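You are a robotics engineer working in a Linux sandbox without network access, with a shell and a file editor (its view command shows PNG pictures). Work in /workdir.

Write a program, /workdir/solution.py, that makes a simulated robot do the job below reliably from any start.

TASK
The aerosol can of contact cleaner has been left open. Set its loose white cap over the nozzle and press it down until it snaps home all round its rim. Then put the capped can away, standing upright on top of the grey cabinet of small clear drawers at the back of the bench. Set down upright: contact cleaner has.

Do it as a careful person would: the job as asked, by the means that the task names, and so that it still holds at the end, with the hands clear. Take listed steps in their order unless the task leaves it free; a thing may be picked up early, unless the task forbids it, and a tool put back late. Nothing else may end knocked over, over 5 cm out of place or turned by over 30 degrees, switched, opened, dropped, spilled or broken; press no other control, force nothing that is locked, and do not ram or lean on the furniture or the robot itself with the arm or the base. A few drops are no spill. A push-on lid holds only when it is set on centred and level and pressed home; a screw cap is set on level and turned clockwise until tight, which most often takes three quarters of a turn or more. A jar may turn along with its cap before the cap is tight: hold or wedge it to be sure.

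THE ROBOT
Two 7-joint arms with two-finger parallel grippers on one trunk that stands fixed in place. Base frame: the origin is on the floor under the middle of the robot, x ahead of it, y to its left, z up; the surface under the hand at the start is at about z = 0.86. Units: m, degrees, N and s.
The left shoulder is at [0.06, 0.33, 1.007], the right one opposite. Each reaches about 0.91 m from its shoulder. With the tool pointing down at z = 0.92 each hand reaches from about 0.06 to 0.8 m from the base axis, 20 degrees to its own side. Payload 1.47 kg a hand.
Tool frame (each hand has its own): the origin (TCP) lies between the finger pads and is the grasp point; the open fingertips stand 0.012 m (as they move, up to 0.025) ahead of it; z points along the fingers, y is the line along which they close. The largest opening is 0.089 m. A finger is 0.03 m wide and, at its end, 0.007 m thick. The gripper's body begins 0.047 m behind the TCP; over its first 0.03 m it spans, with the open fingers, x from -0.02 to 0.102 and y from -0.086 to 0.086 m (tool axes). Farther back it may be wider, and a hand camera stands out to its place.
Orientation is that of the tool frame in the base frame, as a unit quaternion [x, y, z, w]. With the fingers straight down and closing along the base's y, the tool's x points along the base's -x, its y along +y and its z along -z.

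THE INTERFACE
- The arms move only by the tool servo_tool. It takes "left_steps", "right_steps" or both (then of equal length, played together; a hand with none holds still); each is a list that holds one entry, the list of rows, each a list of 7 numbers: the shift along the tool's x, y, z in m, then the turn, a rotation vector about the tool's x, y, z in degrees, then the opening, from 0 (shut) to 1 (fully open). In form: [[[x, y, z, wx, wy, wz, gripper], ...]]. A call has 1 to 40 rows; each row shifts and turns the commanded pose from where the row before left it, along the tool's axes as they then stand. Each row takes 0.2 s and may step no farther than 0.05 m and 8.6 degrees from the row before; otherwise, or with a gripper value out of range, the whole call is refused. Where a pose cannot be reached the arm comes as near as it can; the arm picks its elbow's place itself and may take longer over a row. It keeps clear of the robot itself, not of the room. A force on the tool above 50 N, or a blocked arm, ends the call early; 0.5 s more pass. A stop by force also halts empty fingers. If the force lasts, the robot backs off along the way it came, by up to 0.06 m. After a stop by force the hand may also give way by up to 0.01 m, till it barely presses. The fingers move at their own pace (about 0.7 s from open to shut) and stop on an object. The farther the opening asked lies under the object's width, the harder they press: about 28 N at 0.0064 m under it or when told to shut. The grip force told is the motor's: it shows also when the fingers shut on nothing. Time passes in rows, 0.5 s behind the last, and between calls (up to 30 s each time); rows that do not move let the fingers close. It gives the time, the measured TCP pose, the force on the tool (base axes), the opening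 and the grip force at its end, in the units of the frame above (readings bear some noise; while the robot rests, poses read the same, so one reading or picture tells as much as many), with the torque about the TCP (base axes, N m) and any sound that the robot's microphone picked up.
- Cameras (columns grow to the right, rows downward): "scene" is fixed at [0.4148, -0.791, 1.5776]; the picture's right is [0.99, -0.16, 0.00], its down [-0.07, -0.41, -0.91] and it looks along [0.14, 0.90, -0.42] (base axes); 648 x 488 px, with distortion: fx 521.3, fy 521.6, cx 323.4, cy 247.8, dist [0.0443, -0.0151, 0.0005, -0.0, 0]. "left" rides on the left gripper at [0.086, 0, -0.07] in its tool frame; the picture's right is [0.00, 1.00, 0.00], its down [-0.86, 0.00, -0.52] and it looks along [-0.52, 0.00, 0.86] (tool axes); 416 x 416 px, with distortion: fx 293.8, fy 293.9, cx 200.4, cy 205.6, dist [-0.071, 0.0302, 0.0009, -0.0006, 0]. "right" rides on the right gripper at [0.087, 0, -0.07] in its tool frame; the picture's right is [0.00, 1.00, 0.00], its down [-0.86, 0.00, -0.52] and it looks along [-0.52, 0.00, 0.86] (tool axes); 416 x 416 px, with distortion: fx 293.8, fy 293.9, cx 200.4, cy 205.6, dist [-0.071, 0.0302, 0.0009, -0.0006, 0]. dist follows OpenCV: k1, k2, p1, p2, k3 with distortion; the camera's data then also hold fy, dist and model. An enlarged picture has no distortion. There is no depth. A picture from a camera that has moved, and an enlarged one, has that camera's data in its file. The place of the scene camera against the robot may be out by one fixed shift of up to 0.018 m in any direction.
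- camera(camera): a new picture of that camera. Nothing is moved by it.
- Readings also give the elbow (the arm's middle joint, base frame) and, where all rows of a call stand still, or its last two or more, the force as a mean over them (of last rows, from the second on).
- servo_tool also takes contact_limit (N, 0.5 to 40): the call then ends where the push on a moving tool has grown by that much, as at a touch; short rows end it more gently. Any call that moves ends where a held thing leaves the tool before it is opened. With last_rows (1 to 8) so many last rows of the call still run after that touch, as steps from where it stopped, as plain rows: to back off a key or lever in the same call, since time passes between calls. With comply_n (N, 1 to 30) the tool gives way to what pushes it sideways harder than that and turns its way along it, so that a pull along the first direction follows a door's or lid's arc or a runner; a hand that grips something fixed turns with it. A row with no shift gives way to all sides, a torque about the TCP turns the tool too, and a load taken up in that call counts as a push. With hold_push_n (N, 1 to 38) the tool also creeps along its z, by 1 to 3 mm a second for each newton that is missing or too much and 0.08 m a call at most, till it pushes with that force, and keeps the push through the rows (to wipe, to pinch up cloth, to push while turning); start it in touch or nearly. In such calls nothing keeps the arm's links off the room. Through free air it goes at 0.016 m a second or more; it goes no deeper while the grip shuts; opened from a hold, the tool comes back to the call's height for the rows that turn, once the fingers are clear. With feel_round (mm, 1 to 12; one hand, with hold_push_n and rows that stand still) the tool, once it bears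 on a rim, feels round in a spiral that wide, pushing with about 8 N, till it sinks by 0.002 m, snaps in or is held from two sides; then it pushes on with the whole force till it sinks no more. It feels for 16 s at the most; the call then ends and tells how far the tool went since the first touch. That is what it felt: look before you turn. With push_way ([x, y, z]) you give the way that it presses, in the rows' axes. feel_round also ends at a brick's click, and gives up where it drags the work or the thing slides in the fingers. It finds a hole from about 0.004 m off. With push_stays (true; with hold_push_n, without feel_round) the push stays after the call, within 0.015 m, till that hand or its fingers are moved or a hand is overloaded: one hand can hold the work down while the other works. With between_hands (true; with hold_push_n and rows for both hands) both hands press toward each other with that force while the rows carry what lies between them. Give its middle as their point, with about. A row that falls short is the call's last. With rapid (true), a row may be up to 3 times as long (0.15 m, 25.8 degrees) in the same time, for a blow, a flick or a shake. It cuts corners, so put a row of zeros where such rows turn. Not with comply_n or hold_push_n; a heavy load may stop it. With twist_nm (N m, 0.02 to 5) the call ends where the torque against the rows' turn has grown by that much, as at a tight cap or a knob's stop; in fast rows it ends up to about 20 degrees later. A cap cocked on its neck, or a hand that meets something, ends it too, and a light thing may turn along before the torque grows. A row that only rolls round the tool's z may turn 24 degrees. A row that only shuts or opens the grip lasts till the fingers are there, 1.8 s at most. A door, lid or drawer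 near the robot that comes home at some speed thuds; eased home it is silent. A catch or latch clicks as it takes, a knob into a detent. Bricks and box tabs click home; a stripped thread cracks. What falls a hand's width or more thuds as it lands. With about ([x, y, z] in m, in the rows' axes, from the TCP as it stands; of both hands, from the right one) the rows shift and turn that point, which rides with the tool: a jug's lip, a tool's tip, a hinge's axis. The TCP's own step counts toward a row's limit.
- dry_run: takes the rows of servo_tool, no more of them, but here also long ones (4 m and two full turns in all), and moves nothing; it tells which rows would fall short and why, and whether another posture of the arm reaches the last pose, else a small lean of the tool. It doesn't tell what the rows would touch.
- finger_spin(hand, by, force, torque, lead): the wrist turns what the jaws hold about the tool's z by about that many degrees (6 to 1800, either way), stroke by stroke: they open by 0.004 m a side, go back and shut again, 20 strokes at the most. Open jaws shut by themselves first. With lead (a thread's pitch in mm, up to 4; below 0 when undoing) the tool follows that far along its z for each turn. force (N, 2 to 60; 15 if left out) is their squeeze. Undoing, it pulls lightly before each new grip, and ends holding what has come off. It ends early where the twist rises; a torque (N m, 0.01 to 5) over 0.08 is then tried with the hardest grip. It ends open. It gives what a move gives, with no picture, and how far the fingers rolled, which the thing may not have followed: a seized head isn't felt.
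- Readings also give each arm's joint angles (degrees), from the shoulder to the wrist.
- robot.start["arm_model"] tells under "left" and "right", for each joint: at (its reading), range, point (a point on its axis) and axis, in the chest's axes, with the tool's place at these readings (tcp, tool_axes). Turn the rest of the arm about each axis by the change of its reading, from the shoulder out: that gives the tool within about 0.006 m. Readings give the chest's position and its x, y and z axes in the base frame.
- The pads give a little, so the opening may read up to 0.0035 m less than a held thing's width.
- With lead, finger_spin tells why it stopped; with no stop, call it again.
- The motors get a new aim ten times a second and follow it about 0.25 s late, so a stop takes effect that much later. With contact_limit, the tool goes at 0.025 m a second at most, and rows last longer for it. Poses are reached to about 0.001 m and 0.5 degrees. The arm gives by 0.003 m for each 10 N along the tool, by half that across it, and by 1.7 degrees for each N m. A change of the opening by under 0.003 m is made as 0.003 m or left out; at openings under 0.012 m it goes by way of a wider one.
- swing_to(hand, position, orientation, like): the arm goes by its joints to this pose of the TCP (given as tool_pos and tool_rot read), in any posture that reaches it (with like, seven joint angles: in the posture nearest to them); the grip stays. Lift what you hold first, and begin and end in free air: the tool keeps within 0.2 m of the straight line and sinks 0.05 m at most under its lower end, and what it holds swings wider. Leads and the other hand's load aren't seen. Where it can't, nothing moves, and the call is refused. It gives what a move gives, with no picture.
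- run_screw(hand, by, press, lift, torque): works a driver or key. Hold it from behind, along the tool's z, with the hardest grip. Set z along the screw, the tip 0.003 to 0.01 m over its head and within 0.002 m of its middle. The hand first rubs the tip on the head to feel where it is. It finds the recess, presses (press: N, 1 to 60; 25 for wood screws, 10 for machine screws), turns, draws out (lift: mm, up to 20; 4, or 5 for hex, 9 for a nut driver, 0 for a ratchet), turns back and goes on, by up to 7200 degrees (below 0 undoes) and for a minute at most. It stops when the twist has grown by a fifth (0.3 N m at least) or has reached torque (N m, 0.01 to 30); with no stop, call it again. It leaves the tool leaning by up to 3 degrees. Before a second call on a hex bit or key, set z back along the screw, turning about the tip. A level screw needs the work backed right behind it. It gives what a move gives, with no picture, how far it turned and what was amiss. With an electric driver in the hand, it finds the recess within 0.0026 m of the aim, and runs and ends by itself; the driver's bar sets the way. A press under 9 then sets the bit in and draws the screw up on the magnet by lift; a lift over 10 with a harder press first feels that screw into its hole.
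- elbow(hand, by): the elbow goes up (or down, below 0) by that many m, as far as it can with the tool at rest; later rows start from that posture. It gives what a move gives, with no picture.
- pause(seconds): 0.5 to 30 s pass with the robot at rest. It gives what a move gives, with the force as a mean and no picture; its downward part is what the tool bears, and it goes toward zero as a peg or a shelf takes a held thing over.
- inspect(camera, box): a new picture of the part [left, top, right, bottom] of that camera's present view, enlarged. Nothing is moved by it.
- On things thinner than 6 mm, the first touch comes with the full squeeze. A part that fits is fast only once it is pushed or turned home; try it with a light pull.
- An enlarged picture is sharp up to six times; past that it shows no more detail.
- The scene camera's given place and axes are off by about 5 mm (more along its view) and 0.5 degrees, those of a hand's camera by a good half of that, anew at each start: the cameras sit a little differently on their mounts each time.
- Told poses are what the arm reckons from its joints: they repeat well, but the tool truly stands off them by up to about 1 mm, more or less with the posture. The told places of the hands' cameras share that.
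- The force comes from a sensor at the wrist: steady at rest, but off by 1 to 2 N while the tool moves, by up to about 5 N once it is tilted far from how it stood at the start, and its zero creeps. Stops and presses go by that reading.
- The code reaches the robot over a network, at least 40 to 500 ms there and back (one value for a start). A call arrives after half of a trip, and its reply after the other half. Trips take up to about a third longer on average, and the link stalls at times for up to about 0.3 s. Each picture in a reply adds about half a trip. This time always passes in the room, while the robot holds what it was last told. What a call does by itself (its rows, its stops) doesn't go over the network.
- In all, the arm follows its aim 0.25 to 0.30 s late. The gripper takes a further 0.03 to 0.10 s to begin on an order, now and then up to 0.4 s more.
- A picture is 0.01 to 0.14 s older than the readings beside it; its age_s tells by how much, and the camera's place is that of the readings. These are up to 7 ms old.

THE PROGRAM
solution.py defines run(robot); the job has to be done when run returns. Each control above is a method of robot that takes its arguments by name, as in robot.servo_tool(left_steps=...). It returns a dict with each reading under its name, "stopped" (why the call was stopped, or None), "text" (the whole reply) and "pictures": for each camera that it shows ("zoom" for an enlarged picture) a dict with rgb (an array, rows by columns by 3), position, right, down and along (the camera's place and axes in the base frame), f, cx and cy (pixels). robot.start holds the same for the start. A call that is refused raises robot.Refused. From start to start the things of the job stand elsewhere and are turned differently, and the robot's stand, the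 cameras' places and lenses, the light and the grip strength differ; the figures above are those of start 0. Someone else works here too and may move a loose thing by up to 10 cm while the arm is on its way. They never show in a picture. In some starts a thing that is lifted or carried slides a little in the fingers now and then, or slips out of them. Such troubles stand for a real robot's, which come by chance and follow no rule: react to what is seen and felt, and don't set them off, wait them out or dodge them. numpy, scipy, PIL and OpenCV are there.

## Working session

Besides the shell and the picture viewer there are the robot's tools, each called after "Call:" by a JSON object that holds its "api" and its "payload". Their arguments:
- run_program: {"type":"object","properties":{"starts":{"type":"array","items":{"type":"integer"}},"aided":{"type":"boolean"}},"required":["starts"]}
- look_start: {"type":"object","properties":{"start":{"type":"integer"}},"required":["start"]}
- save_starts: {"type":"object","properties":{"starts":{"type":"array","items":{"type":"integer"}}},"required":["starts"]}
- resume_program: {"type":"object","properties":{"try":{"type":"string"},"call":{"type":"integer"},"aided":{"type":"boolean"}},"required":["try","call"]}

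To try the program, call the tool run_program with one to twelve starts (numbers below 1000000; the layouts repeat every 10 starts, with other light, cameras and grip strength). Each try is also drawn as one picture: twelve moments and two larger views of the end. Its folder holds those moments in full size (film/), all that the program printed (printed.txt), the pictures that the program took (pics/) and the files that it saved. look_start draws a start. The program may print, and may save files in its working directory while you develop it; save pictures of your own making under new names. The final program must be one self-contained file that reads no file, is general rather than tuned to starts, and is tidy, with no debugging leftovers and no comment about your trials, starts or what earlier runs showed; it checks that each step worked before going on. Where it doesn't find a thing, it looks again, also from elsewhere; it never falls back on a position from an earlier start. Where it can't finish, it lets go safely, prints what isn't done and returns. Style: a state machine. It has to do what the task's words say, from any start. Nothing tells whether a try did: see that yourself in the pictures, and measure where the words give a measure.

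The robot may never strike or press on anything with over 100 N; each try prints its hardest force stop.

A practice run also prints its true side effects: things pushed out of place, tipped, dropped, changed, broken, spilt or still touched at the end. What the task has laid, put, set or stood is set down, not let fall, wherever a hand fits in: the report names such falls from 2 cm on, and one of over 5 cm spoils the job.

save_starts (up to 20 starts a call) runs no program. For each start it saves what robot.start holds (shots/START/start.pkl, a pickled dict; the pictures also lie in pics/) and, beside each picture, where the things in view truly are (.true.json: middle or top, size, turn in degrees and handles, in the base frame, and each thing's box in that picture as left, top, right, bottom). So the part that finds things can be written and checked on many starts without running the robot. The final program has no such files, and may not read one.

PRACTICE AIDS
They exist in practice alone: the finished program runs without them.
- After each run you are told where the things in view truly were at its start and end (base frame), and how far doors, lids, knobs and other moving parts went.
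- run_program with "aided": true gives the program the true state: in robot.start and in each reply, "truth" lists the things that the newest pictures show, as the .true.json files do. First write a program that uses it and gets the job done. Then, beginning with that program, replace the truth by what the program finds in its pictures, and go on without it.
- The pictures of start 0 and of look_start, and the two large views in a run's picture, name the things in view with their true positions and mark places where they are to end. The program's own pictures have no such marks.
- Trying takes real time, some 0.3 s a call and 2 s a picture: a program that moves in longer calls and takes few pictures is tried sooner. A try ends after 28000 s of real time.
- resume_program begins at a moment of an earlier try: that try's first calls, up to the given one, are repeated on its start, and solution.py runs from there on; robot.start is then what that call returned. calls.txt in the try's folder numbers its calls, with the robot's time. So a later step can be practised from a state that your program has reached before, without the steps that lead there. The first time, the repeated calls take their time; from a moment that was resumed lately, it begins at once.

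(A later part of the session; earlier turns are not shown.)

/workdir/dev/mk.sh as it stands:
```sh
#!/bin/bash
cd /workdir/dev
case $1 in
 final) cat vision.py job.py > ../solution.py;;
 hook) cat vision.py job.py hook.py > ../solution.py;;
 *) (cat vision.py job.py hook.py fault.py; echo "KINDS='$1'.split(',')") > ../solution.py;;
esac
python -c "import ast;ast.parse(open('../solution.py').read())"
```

Call:
{"api": "resume_program", "payload": {"try": "038_start50", "call": 166, "aided": true}}

```text
start 50: the program ran to its end; ended at 516 s after 82 calls; force stops 0; side effects: lubricant can/cap was dropped, not set down; picture: runs/039_start50/film.png
truly, at the start (base frame, m): contact cleaner can middle [0.374, 0.024, 0.941], turned 51.0 degrees; small parts cabinet top top [0.864, 0.055, 1.16], turned -90.0 degrees
truly, at the end (base frame, m): contact cleaner can middle [0.84, -0.067, 1.241], turned -168.0 degrees; small parts cabinet top top [0.864, 0.055, 1.16], turned -90.0 degrees; lid middle [0.84, -0.067, 1.313], turned 51.0 degrees; tape measure middle [0.879, -0.37, 1.301], turned -90.0 degrees; top right small parts cabinet drawer middle [0.859, -0.09, 1.108], slid to 0.0 (shut 0.0, open 0.125); top third small parts cabinet drawer middle [0.859, 0.007, 1.108], slid to 0.0 (shut 0.0, open 0.125); second right small parts cabinet drawer middle [0.859, -0.09, 1.035], slid to 0.0 (shut 0.0, open 0.125); second third small parts cabinet drawer middle [0.859, 0.007, 1.035], slid to 0.0 (shut 0.0, open 0.125); insulating tape middle [0.836, 0.166, 1.329], turned -71.0 degrees; third right small parts cabinet drawer middle [0.859, -0.09, 0.962], slid to 0.0 (shut 0.0, open 0.125); top second small parts cabinet drawer middle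 [0.859, 0.104, 1.108], slid to 0.0 (shut 0.0, open 0.125); sponge middle [0.46, 0.48, 0.876]; input valve middle [0.535, -0.43, 0.954], turned -90.0 degrees
truly, parts that move: joint yoke turns from -40 (shut) to 40 (open) degrees: 2.2 at the start, 2.2 to 2.2 on the way, 2.2 at the end; input selector turns from -55 (shut) to 55 (open) degrees: -55 at the start, -55 to -55 on the way, -55 at the end; volume knob turns from -135 (shut) to 135 (open) degrees: -135 at the start, -135 to -135 on the way, -135 at the end; top right small parts cabinet drawer slides from 0 (shut) to 125 (open) mm: 0 at the start, 0 to 0 on the way, 0 at the end; top third small parts cabinet drawer slides from 0 (shut) to 125 (open) mm: 0 at the start, 0 to 0 on the way, 0 at the end; second right small parts cabinet drawer slides from 0 (shut) to 125 (open) mm: 0 at the start, 0 to 0 on the way, 0 at the end; second third small parts cabinet drawer slides from 0 (shut) to 125 (open) mm: 0 at the start, 0 to 0 on the way, 0 at the end; top second small parts cabinet drawer slides from 0 (shut) to 125 (open) mm: 0 at the start, 0 to 0 on the way, 0 at the end
stand_can_up bring_high bears True
carry_can: the held thing slipped out of the fingers
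```

```bash
cd /workdir; grep -v "  see\|dry" runs/039_start50/log.txt | cut -c1-165 | awk 'NR<8 || /==|!!|heard/ || /pic/' | head -60;  grep -v "  see\|dry" runs/039_start50/log.txt | cut -c1-165 | grep -B6 -A8 slipped
```

```text
== survey l
 354s swing l [0.2201 0.4001 1.2402] F=[-0.3, 0.0, -0.7] w=0.0888 g=0.0 q=[-30 -43  -6 106  12 120  83] 
 360s swing r [ 0.2904 -0.079   1.3099] F=[0.5, -0.1, 0.1] w=0.0888 g=0.1 q=[  27    2   17   52    5  133 -142] 
 pic1 ('lid', [0.225, 0.011, 0.893], 90) ('con', [0.217, 0.083, 0.893], 90)
 pic2 ('lid', [0.225, 0.011, 0.893], 90) ('con', [0.217, 0.083, 0.893], 90)
== stand_can_up r
  free_spot [0.22  0.17  0.955]
 pic3 ('lid', [0.225, 0.011, 0.893], 90) ('con', [0.217, 0.083, 0.893], 90)
 pic4 ('lid', [0.225, 0.011, 0.893], 90) ('con', [0.217, 0.083, 0.893], 90)
== bring_high r
== put_back r
== stand_back r
== survey r
 pic5 ('lid', [0.216, 0.177, 1.013], 0) ('con', [0.216, 0.177, 0.941], 0)
 pic6 ('lid', [0.216, 0.177, 1.013], 0) ('con', [0.216, 0.177, 0.941], 0)
== press_cap r
 pic7 ('lid', [0.216, 0.177, 1.013], 0) ('con', [0.216, 0.177, 0.941], 0)
 pic8 ('lid', [0.216, 0.177, 1.013], 0) ('con', [0.216, 0.177, 0.941], 0)
== find_cabinet r
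 pic9 ('lid', [0.216, 0.177, 1.013], 0) ('con', [0.216, 0.177, 0.941], 0)
 pic10 ('lid', [0.216, 0.177, 1.013], 0) ('con', [0.216, 0.177, 0.941], 0)
== survey r
 pic11 ('lid', [0.216, 0.177, 1.013], 0) ('con', [0.216, 0.177, 0.941], 0)
 pic12 ('lid', [0.216, 0.177, 1.013], 0) ('con', [0.216, 0.177, 0.941], 0)
== take_can r
 pic13 ('lid', [0.216, 0.177, 1.013], 0) ('con', [0.216, 0.177, 0.941], 0)
 pic14 ('lid', [0.216, 0.177, 1.013], 0) ('con', [0.216, 0.177, 0.941], 0)
== carry_can r
 475s servo r [0.4398 0.015  1.185 ] F=[-0.2, 1.0, -1.0] w=0.0 g=19.2 q=[  22  -19    0  132   98   60 -114] STOP heard: thud
!! carry_can: the held thing slipped out of the fingers
== stand_back r
== survey r
 pic15 ('lid', [0.395, 0.085, 1.013], 0) ('con', [0.395, 0.085, 0.941], 0)
 pic16 ('lid', [0.395, 0.085, 1.013], 0) ('con', [0.395, 0.085, 0.941], 0)
== take_can r
 pic17 ('lid', [0.395, 0.085, 1.013], 0) ('con', [0.395, 0.085, 0.941], 0)
 pic18 ('lid', [0.395, 0.085, 1.013], 0) ('con', [0.395, 0.085, 0.941], 0)
== carry_can r
 pic19 ('lid', [0.705, -0.175, 1.369], 1) ('con', [0.706, -0.174, 1.297], 1)
 pic20 ('lid', [0.837, -0.07, 1.314], 1) ('con', [0.839, -0.068, 1.242], 1)
== check_result r
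 pic21 ('lid', [0.84, -0.067, 1.313], 0) ('con', [0.84, -0.067, 1.241], 0)
 463s servo r [0.2739 0.068  0.9949] F=[-0.1, 1.2, -1.4] w=0.0888 g=0.0 q=[  28    1    2  141   88   85 -142] 
 pic14 ('lid', [0.216, 0.177, 1.013], 0) ('con', [0.216, 0.177, 0.941], 0)
 470s servo r [0.2151 0.1756 0.956 ] F=[-0.1, 1.3, -1.3] w=0.0888 g=0.1 q=[  38   11   12  136  105   72 -148] 
 471s servo r [0.2156 0.1754 0.9562] F=[0.3, 1.4, -0.9] w=0.0653 g=28.5 q=[  38   11   12  136  105   72 -148] 
== carry_can r
 475s servo r [0.4398 0.015  1.185 ] F=[-0.2, 1.0, -1.0] w=0.0 g=19.2 q=[  22  -19    0  132   98   60 -114] STOP heard: thud
!! carry_can: the held thing slipped out of the fingers
== stand_back r
 477s servo r [0.4398 0.0153 1.1854] F=[-0.3, 1.2, -0.9] w=0.0888 g=0.1 q=[  22  -19    0  132   98   60 -114] 
 478s servo r [0.4398 0.0153 1.1854] F=[-0.5, 1.1, -0.9] w=0.0888 g=0.1 q=[  22  -19    0  132   98   60 -114] 
== survey r
 481s swing r [ 0.2898 -0.0802  1.3106] F=[0.1, -0.4, 0.4] w=0.0888 g=0.1 q=[  32    1   12   53    6  132 -143] 
 pic15 ('lid', [0.395, 0.085, 1.013], 0) ('con', [0.395, 0.085, 0.941], 0)
 pic16 ('lid', [0.395, 0.085, 1.013], 0) ('con', [0.395, 0.085, 0.941], 0)
== take_can r
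```

```bash
cd /workdir; dev/mk.sh final; awk 'length>120' solution.py; python -m pyflakes solution.py 2>&1 | head; grep -n "truth\|open(\|pickle\|LOG" solution.py; md5sum solution.py; cp dev/job.py dev/job_v7.py; cp dev/vision.py dev/vision_v7.py
```

```text
python3.13: No module named pyflakes
0efe55c51d65d0a6c684f9ca5b5196dc  solution.py
```

Call:
{"api": "run_program", "payload": {"starts": [300,301,302,303,304,305,306,307,308,309]}}

```text
start 300: the program ran to its end; ended at 101 s after 59 calls; force stops 0; side effects: none; picture: runs/040_start300/film.png
truly, at the start (base frame, m): contact cleaner can middle [0.374, 0.024, 0.941], turned 51.0 degrees; small parts cabinet top top [0.864, 0.055, 1.16], turned -90.0 degrees; drive pulley middle [0.45, 0.285, 0.867], turned -90.0 degrees; brass gear middle [0.48, 0.34, 0.866], turned -90.0 degrees; sponge middle [0.46, 0.48, 0.876]; nylon pinion middle [0.51, 0.275, 0.866], turned -90.0 degrees; stripped tape transport middle [0.465, 0.2, 0.868], turned -87.0 degrees
truly, at the end (base frame, m): contact cleaner can middle [0.839, -0.065, 1.241], turned -10.0 degrees; small parts cabinet top top [0.864, 0.055, 1.16], turned -90.0 degrees; lid middle [0.839, -0.065, 1.313], turned -151.0 degrees; tape measure middle [0.879, -0.37, 1.301], turned -90.0 degrees; top right small parts cabinet drawer middle [0.859, -0.09, 1.108], slid to 0.0 (shut 0.0, open 0.125); adjustable spanner middle [0.914, -0.183, 1.567], turned -175.0 degrees; top third small parts cabinet drawer middle [0.859, 0.007, 1.108], slid to 0.0 (shut 0.0, open 0.125); second right small parts cabinet drawer middle [0.859, -0.09, 1.035], slid to 0.0 (shut 0.0, open 0.125); stubby screwdriver middle [0.879, -0.53,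 1.284], turned -90.0 degrees; insulating tape middle [0.836, 0.166, 1.329], turned -71.0 degrees; second third small parts cabinet drawer middle [0.859, 0.007, 1.035], slid to 0.0 (shut 0.0, open 0.125); top second small parts cabinet drawer middle [0.859, 0.104, 1.108], slid to 0.0 (shut 0.0, open 0.125); third right small parts cabinet drawer middle [0.859, -0.09, 0.962], slid to 0.0 (shut 0.0, open 0.125); sponge middle [0.46, 0.48, 0.876]
truly, parts that move: joint yoke turns from -40 (shut) to 40 (open) degrees: 2.2 at the start, 2.2 to 2.2 on the way, 2.2 at the end; input selector turns from -55 (shut) to 55 (open) degrees: -55 at the start, -55 to -55 on the way, -55 at the end; top right small parts cabinet drawer slides from 0 (shut) to 125 (open) mm: 0 at the start, 0 to 0 on the way, 0 at the end; top third small parts cabinet drawer slides from 0 (shut) to 125 (open) mm: 0 at the start, 0 to 0 on the way, 0 at the end; second right small parts cabinet drawer slides from 0 (shut) to 125 (open) mm: 0 at the start, 0 to 0 on the way, 0 at the end; second third small parts cabinet drawer slides from 0 (shut) to 125 (open) mm: 0 at the start, 0 to 0 on the way, 0 at the end; top second small parts cabinet drawer slides from 0 (shut) to 125 (open) mm: 0 at the start, 0 to 0 on the way, 0 at the end; third right small parts cabinet drawer slides from 0 (shut) to 125 (open) mm: 0 at the start, 0 to 0 on the way, 0 at the end

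start 301: the program ran to its end; ended at 112 s after 69 calls; force stops 0; side effects: none; picture: runs/040_start301/film.png
truly, at the start (base frame, m): contact cleaner can middle [0.249, 0.077, 0.941], turned -129.0 degrees; small parts cabinet top top [0.864, 0.105, 1.16], turned -90.0 degrees; input valve middle [0.535, -0.38, 0.954], turned -90.0 degrees; driver valve middle [0.535, -0.435, 0.96], turned -90.0 degrees; output valve middle [0.535, -0.49, 0.969], turned -90.0 degrees; input selector middle [0.475, -0.37, 0.891], turned to -55.0 degrees (shut -55.0, open 55.0); volume knob middle [0.475, -0.435, 0.891], turned to -135.0 degrees (shut -135.0, open 135.0); flat screwdriver middle [0.425, -0.48, 0.875], turned -87.0 degrees; felt oil applicator middle [0.23, -0.51, 0.886], turned -90.0 degrees; screw dish middle [0.485, -0.17, 0.881], turned -90.0 degrees; tin of oiled felt middle [0.33, -0.555, 0.866], turned -90.0 degrees; lid middle [0.29, -0.07, 0.883], turned -90.0 degrees; valve amplifier middle [0.579, -0.48, 0.924], turned -90.0 degrees; red terminal thumb nut middle [0.52, -0.605, 0.935], turned -90.0 degrees; dummy load middle [0.542, -0.59, 0.928], turned -90.0 degrees
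truly, at the end (base frame, m): contact cleaner can middle [0.84, -0.015, 1.241], turned 154.0 degrees; small parts cabinet top top [0.864, 0.105, 1.16], turned -90.0 degrees; lid middle [0.84, -0.015, 1.313], turned -167.0 degrees; tape measure middle [0.879, -0.32, 1.301], turned -90.0 degrees; top right small parts cabinet drawer middle [0.859, -0.04, 1.108], slid to 0.0 (shut 0.0, open 0.125); adjustable spanner middle [0.914, -0.133, 1.567], turned -175.0 degrees; top third small parts cabinet drawer middle [0.859, 0.057, 1.108], slid to 0.0 (shut 0.0, open 0.125); second right small parts cabinet drawer middle [0.859, -0.04, 1.035], slid to 0.0 (shut 0.0, open 0.125); second third small parts cabinet drawer middle [0.859, 0.057, 1.035], slid to 0.0 (shut 0.0, open 0.125); insulating tape middle [0.836, 0.216, 1.329], turned -71.0 degrees; test key middle [0.622, -0.228, 0.901], slid to -0.0 (shut 0.0, open 0.002); third right small parts cabinet drawer middle [0.859, -0.04, 0.962], slid to 0.0 (shut 0.0, open 0.125); top second small parts cabinet drawer middle [0.859, 0.154, 1.108], slid to 0.0 (shut 0.0, open 0.125); drive pulley middle [0.45, 0.335, 0.867], turned -90.0 degrees
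truly, parts that move: input selector turns from -55 (shut) to 55 (open) degrees: -55 at the start, -55 to -55 on the way, -55 at the end; volume knob turns from -135 (shut) to 135 (open) degrees: -135 at the start, -135 to -135 on the way, -135 at the end; joint yoke turns from -40 (shut) to 40 (open) degrees: 2.2 at the start, 2.2 to 2.2 on the way, 2.2 at the end; test key slides from 0 (shut) to 2 (open) mm: -0 at the start, -0 to -0 on the way, -0 at the end; top right small parts cabinet drawer slides from 0 (shut) to 125 (open) mm: 0 at the start, 0 to 0 on the way, 0 at the end; top third small parts cabinet drawer slides from 0 (shut) to 125 (open) mm: 0 at the start, 0 to 0 on the way, 0 at the end; second right small parts cabinet drawer slides from 0 (shut) to 125 (open) mm: 0 at the start, 0 to 0 on the way, 0 at the end; second third small parts cabinet drawer slides from 0 (shut) to 125 (open) mm: 0 at the start, 0 to 0 on the way, 0 at the end

start 302: the program ran to its end; ended at 97 s after 60 calls; force stops 0; side effects: none; picture: runs/040_start302/film.png
truly, at the start (base frame, m): contact cleaner can middle [0.218, 0.051, 0.941], turned -70.0 degrees; small parts cabinet top top [0.864, 0.055, 1.16], turned -90.0 degrees
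truly, at the end (base frame, m): contact cleaner can middle [0.844, -0.068, 1.241], turned -152.0 degrees; small parts cabinet top top [0.864, 0.055, 1.16], turned -90.0 degrees; lid middle [0.844, -0.068, 1.313], turned -175.0 degrees; tape measure middle [0.879, -0.37, 1.301], turned -90.0 degrees; top right small parts cabinet drawer middle [0.859, -0.09, 1.108], slid to 0.0 (shut 0.0, open 0.125); spanner middle [0.91, -0.435, 1.379], turned 168.0 degrees; adjustable spanner middle [0.914, -0.183, 1.567], turned -175.0 degrees; top third small parts cabinet drawer middle [0.859, 0.007, 1.108], slid to 0.0 (shut 0.0, open 0.125); second right small parts cabinet drawer middle [0.859, -0.09, 1.035], slid to 0.0 (shut 0.0, open 0.125); stubby screwdriver middle [0.879, -0.53, 1.284], turned -90.0 degrees; spanner middle [0.91, -0.359, 1.582], turned 168.0 degrees; second third small parts cabinet drawer middle [0.859, 0.007, 1.035], slid to 0.0 (shut 0.0, open 0.125); insulating tape middle [0.836, 0.166, 1.329], turned -71.0 degrees; test key middle [0.622, -0.278, 0.901], slid to -0.0 (shut 0.0, open 0.002); third right small parts cabinet drawer middle [0.859, -0.09, 0.962], slid to 0.0 (shut 0.0, open 0.125); top second small parts cabinet drawer middle [0.859, 0.104, 1.108], slid to 0.0 (shut 0.0, open 0.125)
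truly, parts that move: joint yoke turns from -40 (shut) to 40 (open) degrees: 2.2 at the start, 2.2 to 2.2 on the way, 2.2 at the end; input selector turns from -55 (shut) to 55 (open) degrees: -55 at the start, -55 to -55 on the way, -55 at the end; top right small parts cabinet drawer slides from 0 (shut) to 125 (open) mm: 0 at the start, 0 to 0 on the way, 0 at the end; top third small parts cabinet drawer slides from 0 (shut) to 125 (open) mm: 0 at the start, 0 to 0 on the way, 0 at the end; second right small parts cabinet drawer slides from 0 (shut) to 125 (open) mm: 0 at the start, 0 to 0 on the way, 0 at the end; second third small parts cabinet drawer slides from 0 (shut) to 125 (open) mm: 0 at the start, 0 to 0 on the way, 0 at the end; top second small parts cabinet drawer slides from 0 (shut) to 125 (open) mm: 0 at the start, 0 to 0 on the way, 0 at the end; third right small parts cabinet drawer slides from 0 (shut) to 125 (open) mm: 0 at the start, 0 to 0 on the way, 0 at the end

start 303: the program ran to its end; ended at 110 s after 60 calls; force stops 0; side effects: none; picture: runs/040_start303/film.png
truly, at the start (base frame, m): contact cleaner can middle [0.394, 0.059, 0.941], turned -10.0 degrees; small parts cabinet top top [0.864, 0.055, 1.16], turned -90.0 degrees; drive pulley middle [0.45, 0.285, 0.867], turned -90.0 degrees; brass gear middle [0.48, 0.34, 0.866], turned -90.0 degrees; sponge middle [0.46, 0.48, 0.876]; nylon pinion middle [0.51, 0.275, 0.866], turned -90.0 degrees; stripped tape transport middle [0.465, 0.2, 0.868], turned -87.0 degrees
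truly, at the end (base frame, m): contact cleaner can middle [0.846, -0.067, 1.241], turned -68.0 degrees; small parts cabinet top top [0.864, 0.055, 1.16], turned -90.0 degrees; lid middle [0.846, -0.067, 1.313], turned -148.0 degrees; tape measure middle [0.879, -0.37, 1.301], turned -90.0 degrees; top right small parts cabinet drawer middle [0.859, -0.091, 1.108], slid to 0.0 (shut 0.0, open 0.125); spanner middle [0.91, -0.435, 1.379], turned 168.0 degrees; adjustable spanner middle [0.914, -0.183, 1.567], turned -175.0 degrees; top third small parts cabinet drawer middle [0.859, 0.006, 1.108], slid to 0.0 (shut 0.0, open 0.125); second right small parts cabinet drawer middle [0.859, -0.091, 1.035], slid to 0.0 (shut 0.0, open 0.125); stubby screwdriver middle [0.879, -0.53, 1.284], turned -90.0 degrees; spanner middle [0.909, -0.359, 1.582], turned 168.0 degrees; second third small parts cabinet drawer middle [0.859, 0.006, 1.035], slid to 0.0 (shut 0.0, open 0.125); insulating tape middle [0.836, 0.166, 1.329], turned -71.0 degrees; test key middle [0.622, -0.278, 0.901], slid to -0.0 (shut 0.0, open 0.002); top second small parts cabinet drawer middle [0.859, 0.103, 1.108], slid to 0.0 (shut 0.0, open 0.125); third right small parts cabinet drawer middle [0.859, -0.091, 0.962], slid to 0.0 (shut 0.0, open 0.125)
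truly, parts that move: joint yoke turns from -40 (shut) to 40 (open) degrees: 2.2 at the start, 2.2 to 2.2 on the way, 2.2 at the end; input selector turns from -55 (shut) to 55 (open) degrees: -55 at the start, -55 to -55 on the way, -55 at the end; top right small parts cabinet drawer slides from 0 (shut) to 125 (open) mm: 0 at the start, 0 to 0 on the way, 0 at the end; top third small parts cabinet drawer slides from 0 (shut) to 125 (open) mm: 0 at the start, 0 to 0 on the way, 0 at the end; second right small parts cabinet drawer slides from 0 (shut) to 125 (open) mm: 0 at the start, 0 to 0 on the way, 0 at the end; second third small parts cabinet drawer slides from 0 (shut) to 125 (open) mm: 0 at the start, 0 to 0 on the way, 0 at the end; top second small parts cabinet drawer slides from 0 (shut) to 125 (open) mm: 0 at the start, 0 to 0 on the way, 0 at the end; third right small parts cabinet drawer slides from 0 (shut) to 125 (open) mm: 0 at the start, 0 to 0 on the way, 0 at the end

start 304: the program ran to its end; ended at 101 s after 58 calls; force stops 0; side effects: none; picture: runs/040_start304/film.png
truly, at the start (base frame, m): contact cleaner can middle [0.192, -0.016, 0.941], turned 11.0 degrees; small parts cabinet top top [0.864, 0.005, 1.16], turned -90.0 degrees; sponge middle [0.46, 0.43, 0.876]; drive pulley middle [0.45, 0.235, 0.867], turned -90.0 degrees; brass gear middle [0.48, 0.29, 0.866], turned -90.0 degrees; nylon pinion middle [0.51, 0.225, 0.866], turned -90.0 degrees; stripped tape transport middle [0.465, 0.15, 0.868], turned -87.0 degrees; bath lid middle [0.518, 0.66, 0.992], turned to -0.0 degrees (shut 0.0, open 100.0)
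truly, at the end (base frame, m): contact cleaner can middle [0.842, -0.116, 1.241], turned -82.0 degrees; small parts cabinet top top [0.864, 0.005, 1.16], turned -90.0 degrees; lid middle [0.842, -0.116, 1.313], turned -178.0 degrees; tape measure middle [0.879, -0.42, 1.301], turned -90.0 degrees; top right small parts cabinet drawer middle [0.859, -0.141, 1.108], slid to 0.0 (shut 0.0, open 0.125); adjustable spanner middle [0.914, -0.233, 1.567], turned -175.0 degrees; top third small parts cabinet drawer middle [0.859, -0.044, 1.108], slid to 0.0 (shut 0.0, open 0.125); second right small parts cabinet drawer middle [0.859, -0.141, 1.035], slid to 0.0 (shut 0.0, open 0.125); insulating tape middle [0.836, 0.116, 1.329], turned -71.0 degrees; second third small parts cabinet drawer middle [0.859, -0.044, 1.035], slid to 0.0 (shut 0.0, open 0.125); top second small parts cabinet drawer middle [0.859, 0.053, 1.108], slid to 0.0 (shut 0.0, open 0.125); sponge middle [0.46, 0.43, 0.876]; third right small parts cabinet drawer middle [0.859, -0.141, 0.962], slid to 0.0 (shut 0.0, open 0.125)
truly, parts that move: bath lid turns from 0 (shut) to 100 (open) degrees: -0 at the start, -0 to -0 on the way, -0 at the end; joint yoke turns from -40 (shut) to 40 (open) degrees: 2.2 at the start, 2.2 to 2.2 on the way, 2.2 at the end; input selector turns from -55 (shut) to 55 (open) degrees: -55 at the start, -55 to -55 on the way, -55 at the end; top right small parts cabinet drawer slides from 0 (shut) to 125 (open) mm: 0 at the start, 0 to 0 on the way, 0 at the end; top third small parts cabinet drawer slides from 0 (shut) to 125 (open) mm: 0 at the start, 0 to 0 on the way, 0 at the end; second right small parts cabinet drawer slides from 0 (shut) to 125 (open) mm: 0 at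 the start, 0 to 0 on the way, 0 at the end; second third small parts cabinet drawer slides from 0 (shut) to 125 (open) mm: 0 at the start, 0 to 0 on the way, 0 at the end; top second small parts cabinet drawer slides from 0 (shut) to 125 (open) mm: 0 at the start, 0 to 0 on the way, 0 at the end

start 305: the program ran to its end; ended at 108 s after 59 calls; force stops 0; side effects: none; picture: runs/040_start305/film.png
truly, at the start (base frame, m): contact cleaner can middle [0.379, 0.041, 0.941], turned 22.0 degrees; small parts cabinet top top [0.864, 0.055, 1.16], turned -90.0 degrees
truly, at the end (base frame, m): contact cleaner can middle [0.84, -0.065, 1.241], turned -39.0 degrees; small parts cabinet top top [0.864, 0.055, 1.16], turned -90.0 degrees; lid middle [0.84, -0.065, 1.313], turned -151.0 degrees; tape measure middle [0.879, -0.37, 1.301], turned -90.0 degrees; top right small parts cabinet drawer middle [0.859, -0.091, 1.108], slid to 0.0 (shut 0.0, open 0.125); spanner middle [0.91, -0.435, 1.379], turned 168.0 degrees; adjustable spanner middle [0.914, -0.183, 1.567], turned -175.0 degrees; top third small parts cabinet drawer middle [0.859, 0.006, 1.108], slid to 0.0 (shut 0.0, open 0.125); second right small parts cabinet drawer middle [0.859, -0.091, 1.035], slid to 0.0 (shut 0.0, open 0.125); stubby screwdriver middle [0.879, -0.53, 1.284], turned -90.0 degrees; spanner middle [0.909, -0.359, 1.582], turned 168.0 degrees; second third small parts cabinet drawer middle [0.859, 0.006, 1.035], slid to 0.0 (shut 0.0, open 0.125); insulating tape middle [0.836, 0.166, 1.329], turned -71.0 degrees; top second small parts cabinet drawer middle [0.859, 0.103, 1.108], slid to 0.0 (shut 0.0, open 0.125); third right small parts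 cabinet drawer middle [0.859, -0.091, 0.962], slid to 0.0 (shut 0.0, open 0.125); sponge middle [0.46, 0.48, 0.876]
truly, parts that move: joint yoke turns from -40 (shut) to 40 (open) degrees: 2.2 at the start, 2.2 to 2.2 on the way, 2.2 at the end; input selector turns from -55 (shut) to 55 (open) degrees: -55 at the start, -55 to -55 on the way, -55 at the end; top right small parts cabinet drawer slides from 0 (shut) to 125 (open) mm: 0 at the start, 0 to 0 on the way, 0 at the end; top third small parts cabinet drawer slides from 0 (shut) to 125 (open) mm: 0 at the start, 0 to 0 on the way, 0 at the end; second right small parts cabinet drawer slides from 0 (shut) to 125 (open) mm: 0 at the start, 0 to 0 on the way, 0 at the end; second third small parts cabinet drawer slides from 0 (shut) to 125 (open) mm: 0 at the start, 0 to 0 on the way, 0 at the end; top second small parts cabinet drawer slides from 0 (shut) to 125 (open) mm: 0 at the start, 0 to 0 on the way, 0 at the end; third right small parts cabinet drawer slides from 0 (shut) to 125 (open) mm: 0 at the start, 0 to 0 on the way, 0 at the end

start 306: the program ran to its end; ended at 188 s after 108 calls; force stops 0; side effects: none; picture: runs/040_start306/film.png
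truly, at the start (base frame, m): contact cleaner can middle [0.238, -0.008, 0.941], turned 32.0 degrees; small parts cabinet top top [0.864, 0.005, 1.16], turned -90.0 degrees; sponge middle [0.46, 0.43, 0.876]; drive pulley middle [0.45, 0.235, 0.867], turned -90.0 degrees; brass gear middle [0.48, 0.29, 0.866], turned -90.0 degrees; nylon pinion middle [0.51, 0.225, 0.866], turned -90.0 degrees; stripped tape transport middle [0.465, 0.15, 0.868], turned -87.0 degrees; bath lid middle [0.518, 0.66, 0.992], turned to -0.0 degrees (shut 0.0, open 100.0)
truly, at the end (base frame, m): contact cleaner can middle [0.846, -0.117, 1.241], turned -118.0 degrees; small parts cabinet top top [0.864, 0.005, 1.16], turned -90.0 degrees; lid middle [0.846, -0.117, 1.313], turned 117.0 degrees; tape measure middle [0.879, -0.42, 1.301], turned -90.0 degrees; top right small parts cabinet drawer middle [0.859, -0.141, 1.108], slid to 0.0 (shut 0.0, open 0.125); adjustable spanner middle [0.914, -0.233, 1.567], turned -175.0 degrees; top third small parts cabinet drawer middle [0.859, -0.044, 1.108], slid to 0.0 (shut 0.0, open 0.125); second right small parts cabinet drawer middle [0.859, -0.141, 1.035], slid to 0.0 (shut 0.0, open 0.125); insulating tape middle [0.836, 0.116, 1.329], turned -71.0 degrees; second third small parts cabinet drawer middle [0.859, -0.044, 1.035], slid to 0.0 (shut 0.0, open 0.125); top second small parts cabinet drawer middle [0.859, 0.053, 1.108], slid to 0.0 (shut 0.0, open 0.125); third right small parts cabinet drawer middle [0.859, -0.141, 0.962], slid to 0.0 (shut 0.0, open 0.125); sponge middle [0.46, 0.43, 0.876]
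truly, parts that move: bath lid turns from 0 (shut) to 100 (open) degrees: -0 at the start, -0 to -0 on the way, -0 at the end; joint yoke turns from -40 (shut) to 40 (open) degrees: 2.2 at the start, 2.2 to 2.2 on the way, 2.2 at the end; input selector turns from -55 (shut) to 55 (open) degrees: -55 at the start, -55 to -55 on the way, -55 at the end; test key slides from 0 (shut) to 2 (open) mm: -0 at the start, -0 to -0 on the way, -0 at the end; outer nylon roller turns from 0 (shut) to 360 (open) degrees: 0 at the start, 0 to 0 on the way, 0 at the end; top right small parts cabinet drawer slides from 0 (shut) to 125 (open) mm: 0 at the start, 0 to 0 on the way, 0 at the end; top third small parts cabinet drawer slides from 0 (shut) to 125 (open) mm: 0 at the start, 0 to 0 on the way, 0 at the end; second right small parts cabinet drawer slides from 0 (shut) to 125 (open) mm: 0 at the start, 0 to 0 on the way, 0 at the end
carry_can: the held thing slipped out of the fingers

start 307: the program ran to its end; ended at 104 s after 63 calls; force stops 0; side effects: none; picture: runs/040_start307/film.png
truly, at the start (base frame, m): contact cleaner can middle [0.257, 0.133, 0.941], turned 84.0 degrees; small parts cabinet top top [0.864, 0.105, 1.16], turned -90.0 degrees; input valve middle [0.535, -0.38, 0.954], turned -90.0 degrees; driver valve middle [0.535, -0.435, 0.96], turned -90.0 degrees; output valve middle [0.535, -0.49, 0.969], turned -90.0 degrees; input selector middle [0.475, -0.37, 0.891], turned to -55.0 degrees (shut -55.0, open 55.0); volume knob middle [0.475, -0.435, 0.891], turned to -135.0 degrees (shut -135.0, open 135.0); flat screwdriver middle [0.425, -0.48, 0.875], turned -87.0 degrees; felt oil applicator middle [0.23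, -0.51, 0.886], turned -90.0 degrees; screw dish middle [0.485, -0.17, 0.881], turned -90.0 degrees; tin of oiled felt middle [0.33, -0.555, 0.866], turned -90.0 degrees; lid middle [0.29, -0.07, 0.883], turned -90.0 degrees; valve amplifier middle [0.579, -0.48, 0.924], turned -90.0 degrees; red terminal thumb nut middle [0.52, -0.605, 0.935], turned -90.0 degrees; dummy load middle [0.542, -0.59, 0.928], turned -90.0 degrees
truly, at the end (base frame, m): contact cleaner can middle [0.837, -0.016, 1.241], turned 10.0 degrees; small parts cabinet top top [0.864, 0.105, 1.16], turned -90.0 degrees; lid middle [0.837, -0.016, 1.313], turned -164.0 degrees; tape measure middle [0.879, -0.32, 1.301], turned -90.0 degrees; top right small parts cabinet drawer middle [0.859, -0.04, 1.108], slid to 0.0 (shut 0.0, open 0.125); adjustable spanner middle [0.914, -0.133, 1.567], turned -175.0 degrees; top third small parts cabinet drawer middle [0.859, 0.057, 1.108], slid to 0.0 (shut 0.0, open 0.125); second right small parts cabinet drawer middle [0.859, -0.04, 1.035], slid to 0.0 (shut 0.0, open 0.125); second third small parts cabinet drawer middle [0.859, 0.057, 1.035], slid to 0.0 (shut 0.0, open 0.125); insulating tape middle [0.836, 0.216, 1.329], turned -71.0 degrees; test key middle [0.622, -0.228, 0.901], slid to -0.0 (shut 0.0, open 0.002); third right small parts cabinet drawer middle [0.859, -0.04, 0.962], slid to 0.0 (shut 0.0, open 0.125); top second small parts cabinet drawer middle [0.859, 0.154, 1.108], slid to 0.0 (shut 0.0, open 0.125); drive pulley middle [0.45, 0.335, 0.867], turned -90.0 degrees; input valve middle [0.535, -0.38, 0.954], turned -90.0 degrees
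truly, parts that move: input selector turns from -55 (shut) to 55 (open) degrees: -55 at the start, -55 to -55 on the way, -55 at the end; volume knob turns from -135 (shut) to 135 (open) degrees: -135 at the start, -135 to -135 on the way, -135 at the end; joint yoke turns from -40 (shut) to 40 (open) degrees: 2.2 at the start, 2.2 to 2.2 on the way, 2.2 at the end; test key slides from 0 (shut) to 2 (open) mm: -0 at the start, -0 to -0 on the way, -0 at the end; top right small parts cabinet drawer slides from 0 (shut) to 125 (open) mm: 0 at the start, 0 to 0 on the way, 0 at the end; top third small parts cabinet drawer slides from 0 (shut) to 125 (open) mm: 0 at the start, 0 to 0 on the way, 0 at the end; second right small parts cabinet drawer slides from 0 (shut) to 125 (open) mm: 0 at the start, 0 to 0 on the way, 0 at the end; second third small parts cabinet drawer slides from 0 (shut) to 125 (open) mm: 0 at the start, 0 to 0 on the way, 0 at the end

start 308: the program ran to its end; ended at 118 s after 63 calls; force stops 0; side effects: none; picture: runs/040_start308/film.png
truly, at the start (base frame, m): contact cleaner can middle [0.276, 0.081, 0.941], turned -67.0 degrees; small parts cabinet top top [0.864, 0.105, 1.16], turned -90.0 degrees; input valve middle [0.535, -0.38, 0.954], turned -90.0 degrees; driver valve middle [0.535, -0.435, 0.96], turned -90.0 degrees; output valve middle [0.535, -0.49, 0.969], turned -90.0 degrees; input selector middle [0.475, -0.37, 0.891], turned to -55.0 degrees (shut -55.0, open 55.0); volume knob middle [0.475, -0.435, 0.891], turned to -135.0 degrees (shut -135.0, open 135.0); flat screwdriver middle [0.425, -0.48, 0.875], turned -87.0 degrees; felt oil applicator middle [0.23, -0.51, 0.886], turned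 -90.0 degrees; screw dish middle [0.485, -0.17, 0.881], turned -90.0 degrees; tin of oiled felt middle [0.33, -0.555, 0.866], turned -90.0 degrees; lid middle [0.29, -0.07, 0.883], turned -90.0 degrees; valve amplifier middle [0.579, -0.48, 0.924], turned -90.0 degrees; red terminal thumb nut middle [0.52, -0.605, 0.935], turned -90.0 degrees; dummy load middle [0.542, -0.59, 0.928], turned -90.0 degrees
truly, at the end (base frame, m): contact cleaner can middle [0.845, -0.017, 1.241], turned -143.0 degrees; small parts cabinet top top [0.864, 0.105, 1.16], turned -90.0 degrees; lid middle [0.846, -0.017, 1.314], turned -162.0 degrees; tape measure middle [0.879, -0.32, 1.301], turned -90.0 degrees; top right small parts cabinet drawer middle [0.859, -0.04, 1.108], slid to 0.0 (shut 0.0, open 0.125); adjustable spanner middle [0.914, -0.133, 1.567], turned -175.0 degrees; top third small parts cabinet drawer middle [0.859, 0.057, 1.108], slid to 0.0 (shut 0.0, open 0.125); second right small parts cabinet drawer middle [0.859, -0.04, 1.035], slid to 0.0 (shut 0.0, open 0.125); second third small parts cabinet drawer middle [0.859, 0.057, 1.035], slid to 0.0 (shut 0.0, open 0.125); insulating tape middle [0.836, 0.216, 1.329], turned -71.0 degrees; test key middle [0.622, -0.228, 0.901], slid to -0.0 (shut 0.0, open 0.002); third right small parts cabinet drawer middle [0.859, -0.04, 0.962], slid to 0.0 (shut 0.0, open 0.125); top second small parts cabinet drawer middle [0.859, 0.154, 1.108], slid to 0.0 (shut 0.0, open 0.125); drive pulley middle [0.45, 0.335, 0.867], turned -90.0 degrees; input valve middle [0.535, -0.38, 0.954], turned -90.0 degrees
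truly, parts that move: input selector turns from -55 (shut) to 55 (open) degrees: -55 at the start, -55 to -55 on the way, -55 at the end; volume knob turns from -135 (shut) to 135 (open) degrees: -135 at the start, -135 to -135 on the way, -135 at the end; joint yoke turns from -40 (shut) to 40 (open) degrees: 2.2 at the start, 2.2 to 2.2 on the way, 2.2 at the end; test key slides from 0 (shut) to 2 (open) mm: -0 at the start, -0 to -0 on the way, -0 at the end; top right small parts cabinet drawer slides from 0 (shut) to 125 (open) mm: 0 at the start, 0 to 0 on the way, 0 at the end; top third small parts cabinet drawer slides from 0 (shut) to 125 (open) mm: 0 at the start, 0 to 0 on the way, 0 at the end; second right small parts cabinet drawer slides from 0 (shut) to 125 (open) mm: 0 at the start, 0 to 0 on the way, 0 at the end; second third small parts cabinet drawer slides from 0 (shut) to 125 (open) mm: 0 at the start, 0 to 0 on the way, 0 at the end

start 309: the program ran to its end; ended at 100 s after 60 calls; force stops 0; side effects: none; picture: runs/040_start309/film.png
truly, at the start (base frame, m): contact cleaner can middle [0.353, 0.06, 0.941], turned 89.0 degrees; small parts cabinet top top [0.864, 0.055, 1.16], turned -90.0 degrees
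truly, at the end (base frame, m): contact cleaner can middle [0.838, -0.063, 1.241], turned 24.0 degrees; small parts cabinet top top [0.864, 0.055, 1.16], turned -90.0 degrees; lid middle [0.838, -0.063, 1.313], turned -154.0 degrees; tape measure middle [0.879, -0.37, 1.301], turned -90.0 degrees; top right small parts cabinet drawer middle [0.859, -0.09, 1.108], slid to 0.0 (shut 0.0, open 0.125); adjustable spanner middle [0.914, -0.183, 1.567], turned -175.0 degrees; top third small parts cabinet drawer middle [0.859, 0.007, 1.108], slid to 0.0 (shut 0.0, open 0.125); second right small parts cabinet drawer middle [0.859, -0.09, 1.035], slid to 0.0 (shut 0.0, open 0.125); insulating tape middle [0.836, 0.166, 1.329], turned -71.0 degrees; second third small parts cabinet drawer middle [0.859, 0.007, 1.035], slid to 0.0 (shut 0.0, open 0.125); top second small parts cabinet drawer middle [0.859, 0.104, 1.108], slid to 0.0 (shut 0.0, open 0.125); third right small parts cabinet drawer middle [0.859, -0.09, 0.962], slid to 0.0 (shut 0.0, open 0.125); sponge middle [0.46, 0.48, 0.876]
truly, parts that move: joint yoke turns from -40 (shut) to 40 (open) degrees: 2.2 at the start, 2.2 to 2.2 on the way, 2.2 at the end; input selector turns from -55 (shut) to 55 (open) degrees: -55 at the start, -55 to -55 on the way, -55 at the end; top right small parts cabinet drawer slides from 0 (shut) to 125 (open) mm: 0 at the start, 0 to 0 on the way, 0 at the end; top third small parts cabinet drawer slides from 0 (shut) to 125 (open) mm: 0 at the start, 0 to 0 on the way, 0 at the end; second right small parts cabinet drawer slides from 0 (shut) to 125 (open) mm: 0 at the start, 0 to 0 on the way, 0 at the end; second third small parts cabinet drawer slides from 0 (shut) to 125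 (open) mm: 0 at the start, 0 to 0 on the way, 0 at the end; top second small parts cabinet drawer slides from 0 (shut) to 125 (open) mm: 0 at the start, 0 to 0 on the way, 0 at the end; third right small parts cabinet drawer slides from 0 (shut) to 125 (open) mm: 0 at the start, 0 to 0 on the way, 0 at the end
```

View /workdir/runs/040_start306/film.png

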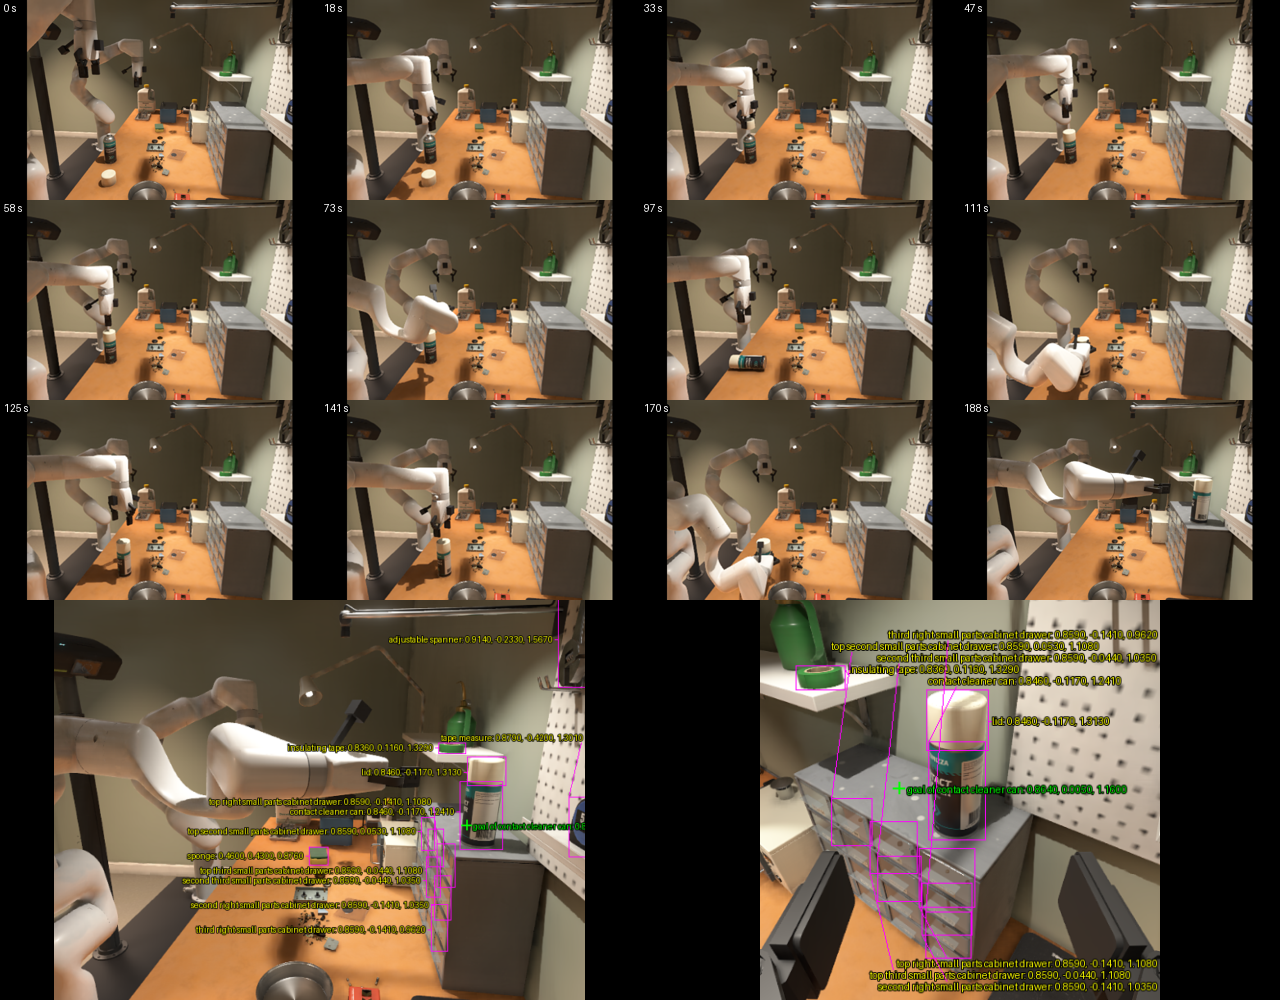

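View /workdir/runs/040_start308/film.png

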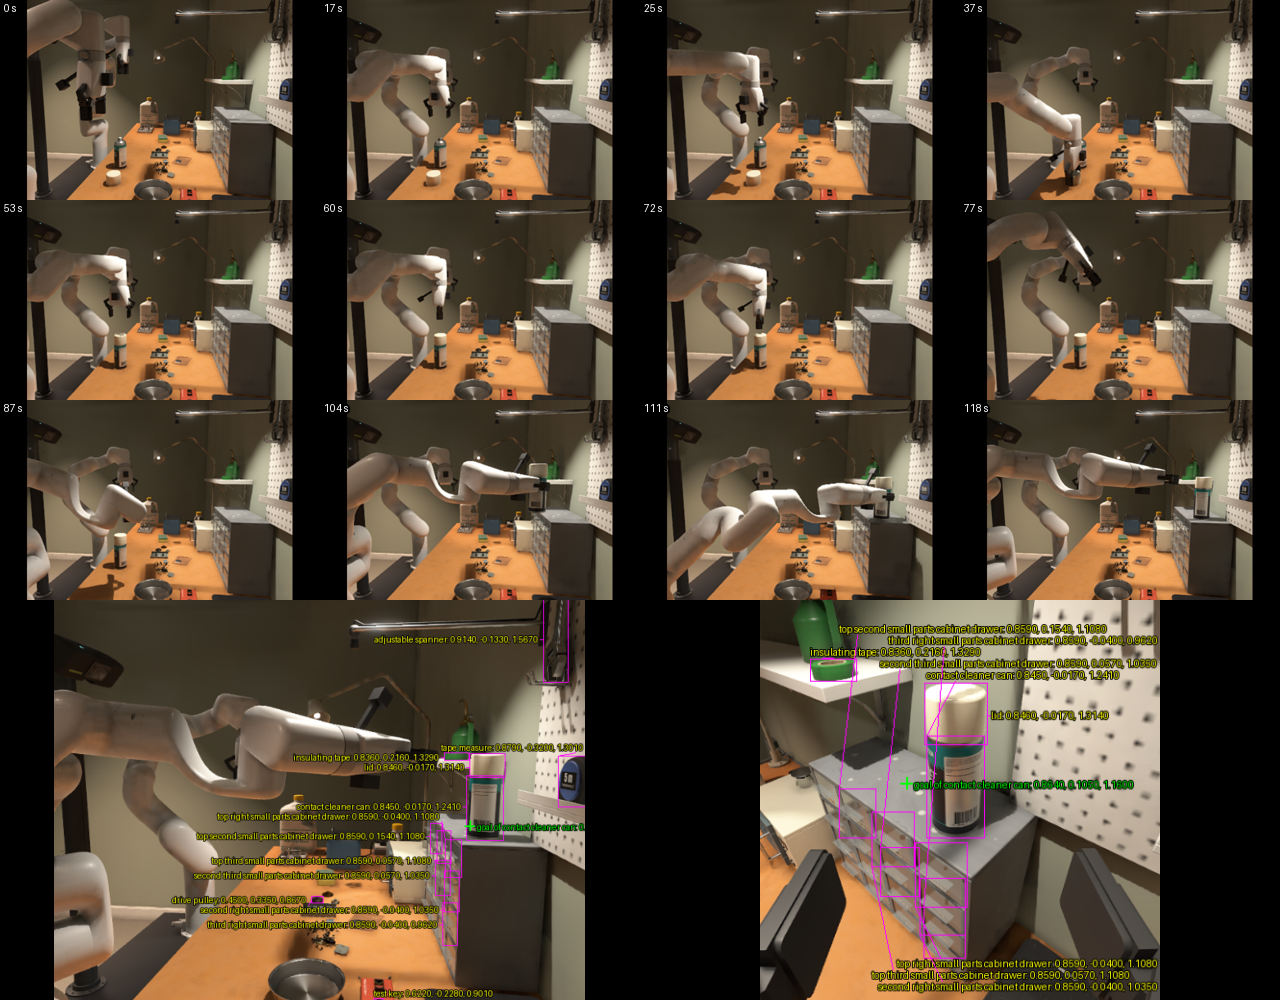

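```bash
cd /workdir; for d in runs/040_start30*; do echo "$d: $(cat $d/printed.txt | tr '\n' '|') pause=$(grep -c pause $d/calls.txt) $(md5sum < $d/solution.py | cut -c1-8)"; done; md5sum solution.py; grep -n "#" solution.py | cut -c1-140
```

```text
runs/040_start300:  pause=0 0efe55c5
runs/040_start301:  pause=0 0efe55c5
runs/040_start302:  pause=0 0efe55c5
runs/040_start303:  pause=0 0efe55c5
runs/040_start304:  pause=0 0efe55c5
runs/040_start305:  pause=0 0efe55c5
runs/040_start306: carry_can: the held thing slipped out of the fingers| pause=1 0efe55c5
runs/040_start307:  pause=0 0efe55c5
runs/040_start308:  pause=0 0efe55c5
runs/040_start309:  pause=0 0efe55c5
0efe55c51d65d0a6c684f9ca5b5196dc  solution.py
16:# Sizes of the room and the things, in m.
20:CAP_SEAT = 0.130  # the cap's rim over the can's foot
22:BAND_HEIGHT = 0.111  # the teal band of the label over the can's foot
608:# Where to search (middle, half sides) and where to look from (TCP, pitch, yaw).
616:# How things are handled.
619:CAP_GRASP, CAN_GRASP = 0.028, 0.095  # the TCP over the thing's foot
621:CAN_SLOPE = 5  # degrees under level at which the fingers hold the can
622:CAP_TURN = 15, 28  # the fingers' pitch before the cap's quarter turn, and their slope after it
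623:CROOKED = 8  # degrees of lean from which a cap on the can is set on anew
627:# The least scores at which a sighting counts.
742:    # ---- finding things
839:    # ---- capping
958:    # ---- putting the can away
1056:    # ---- recovering
```

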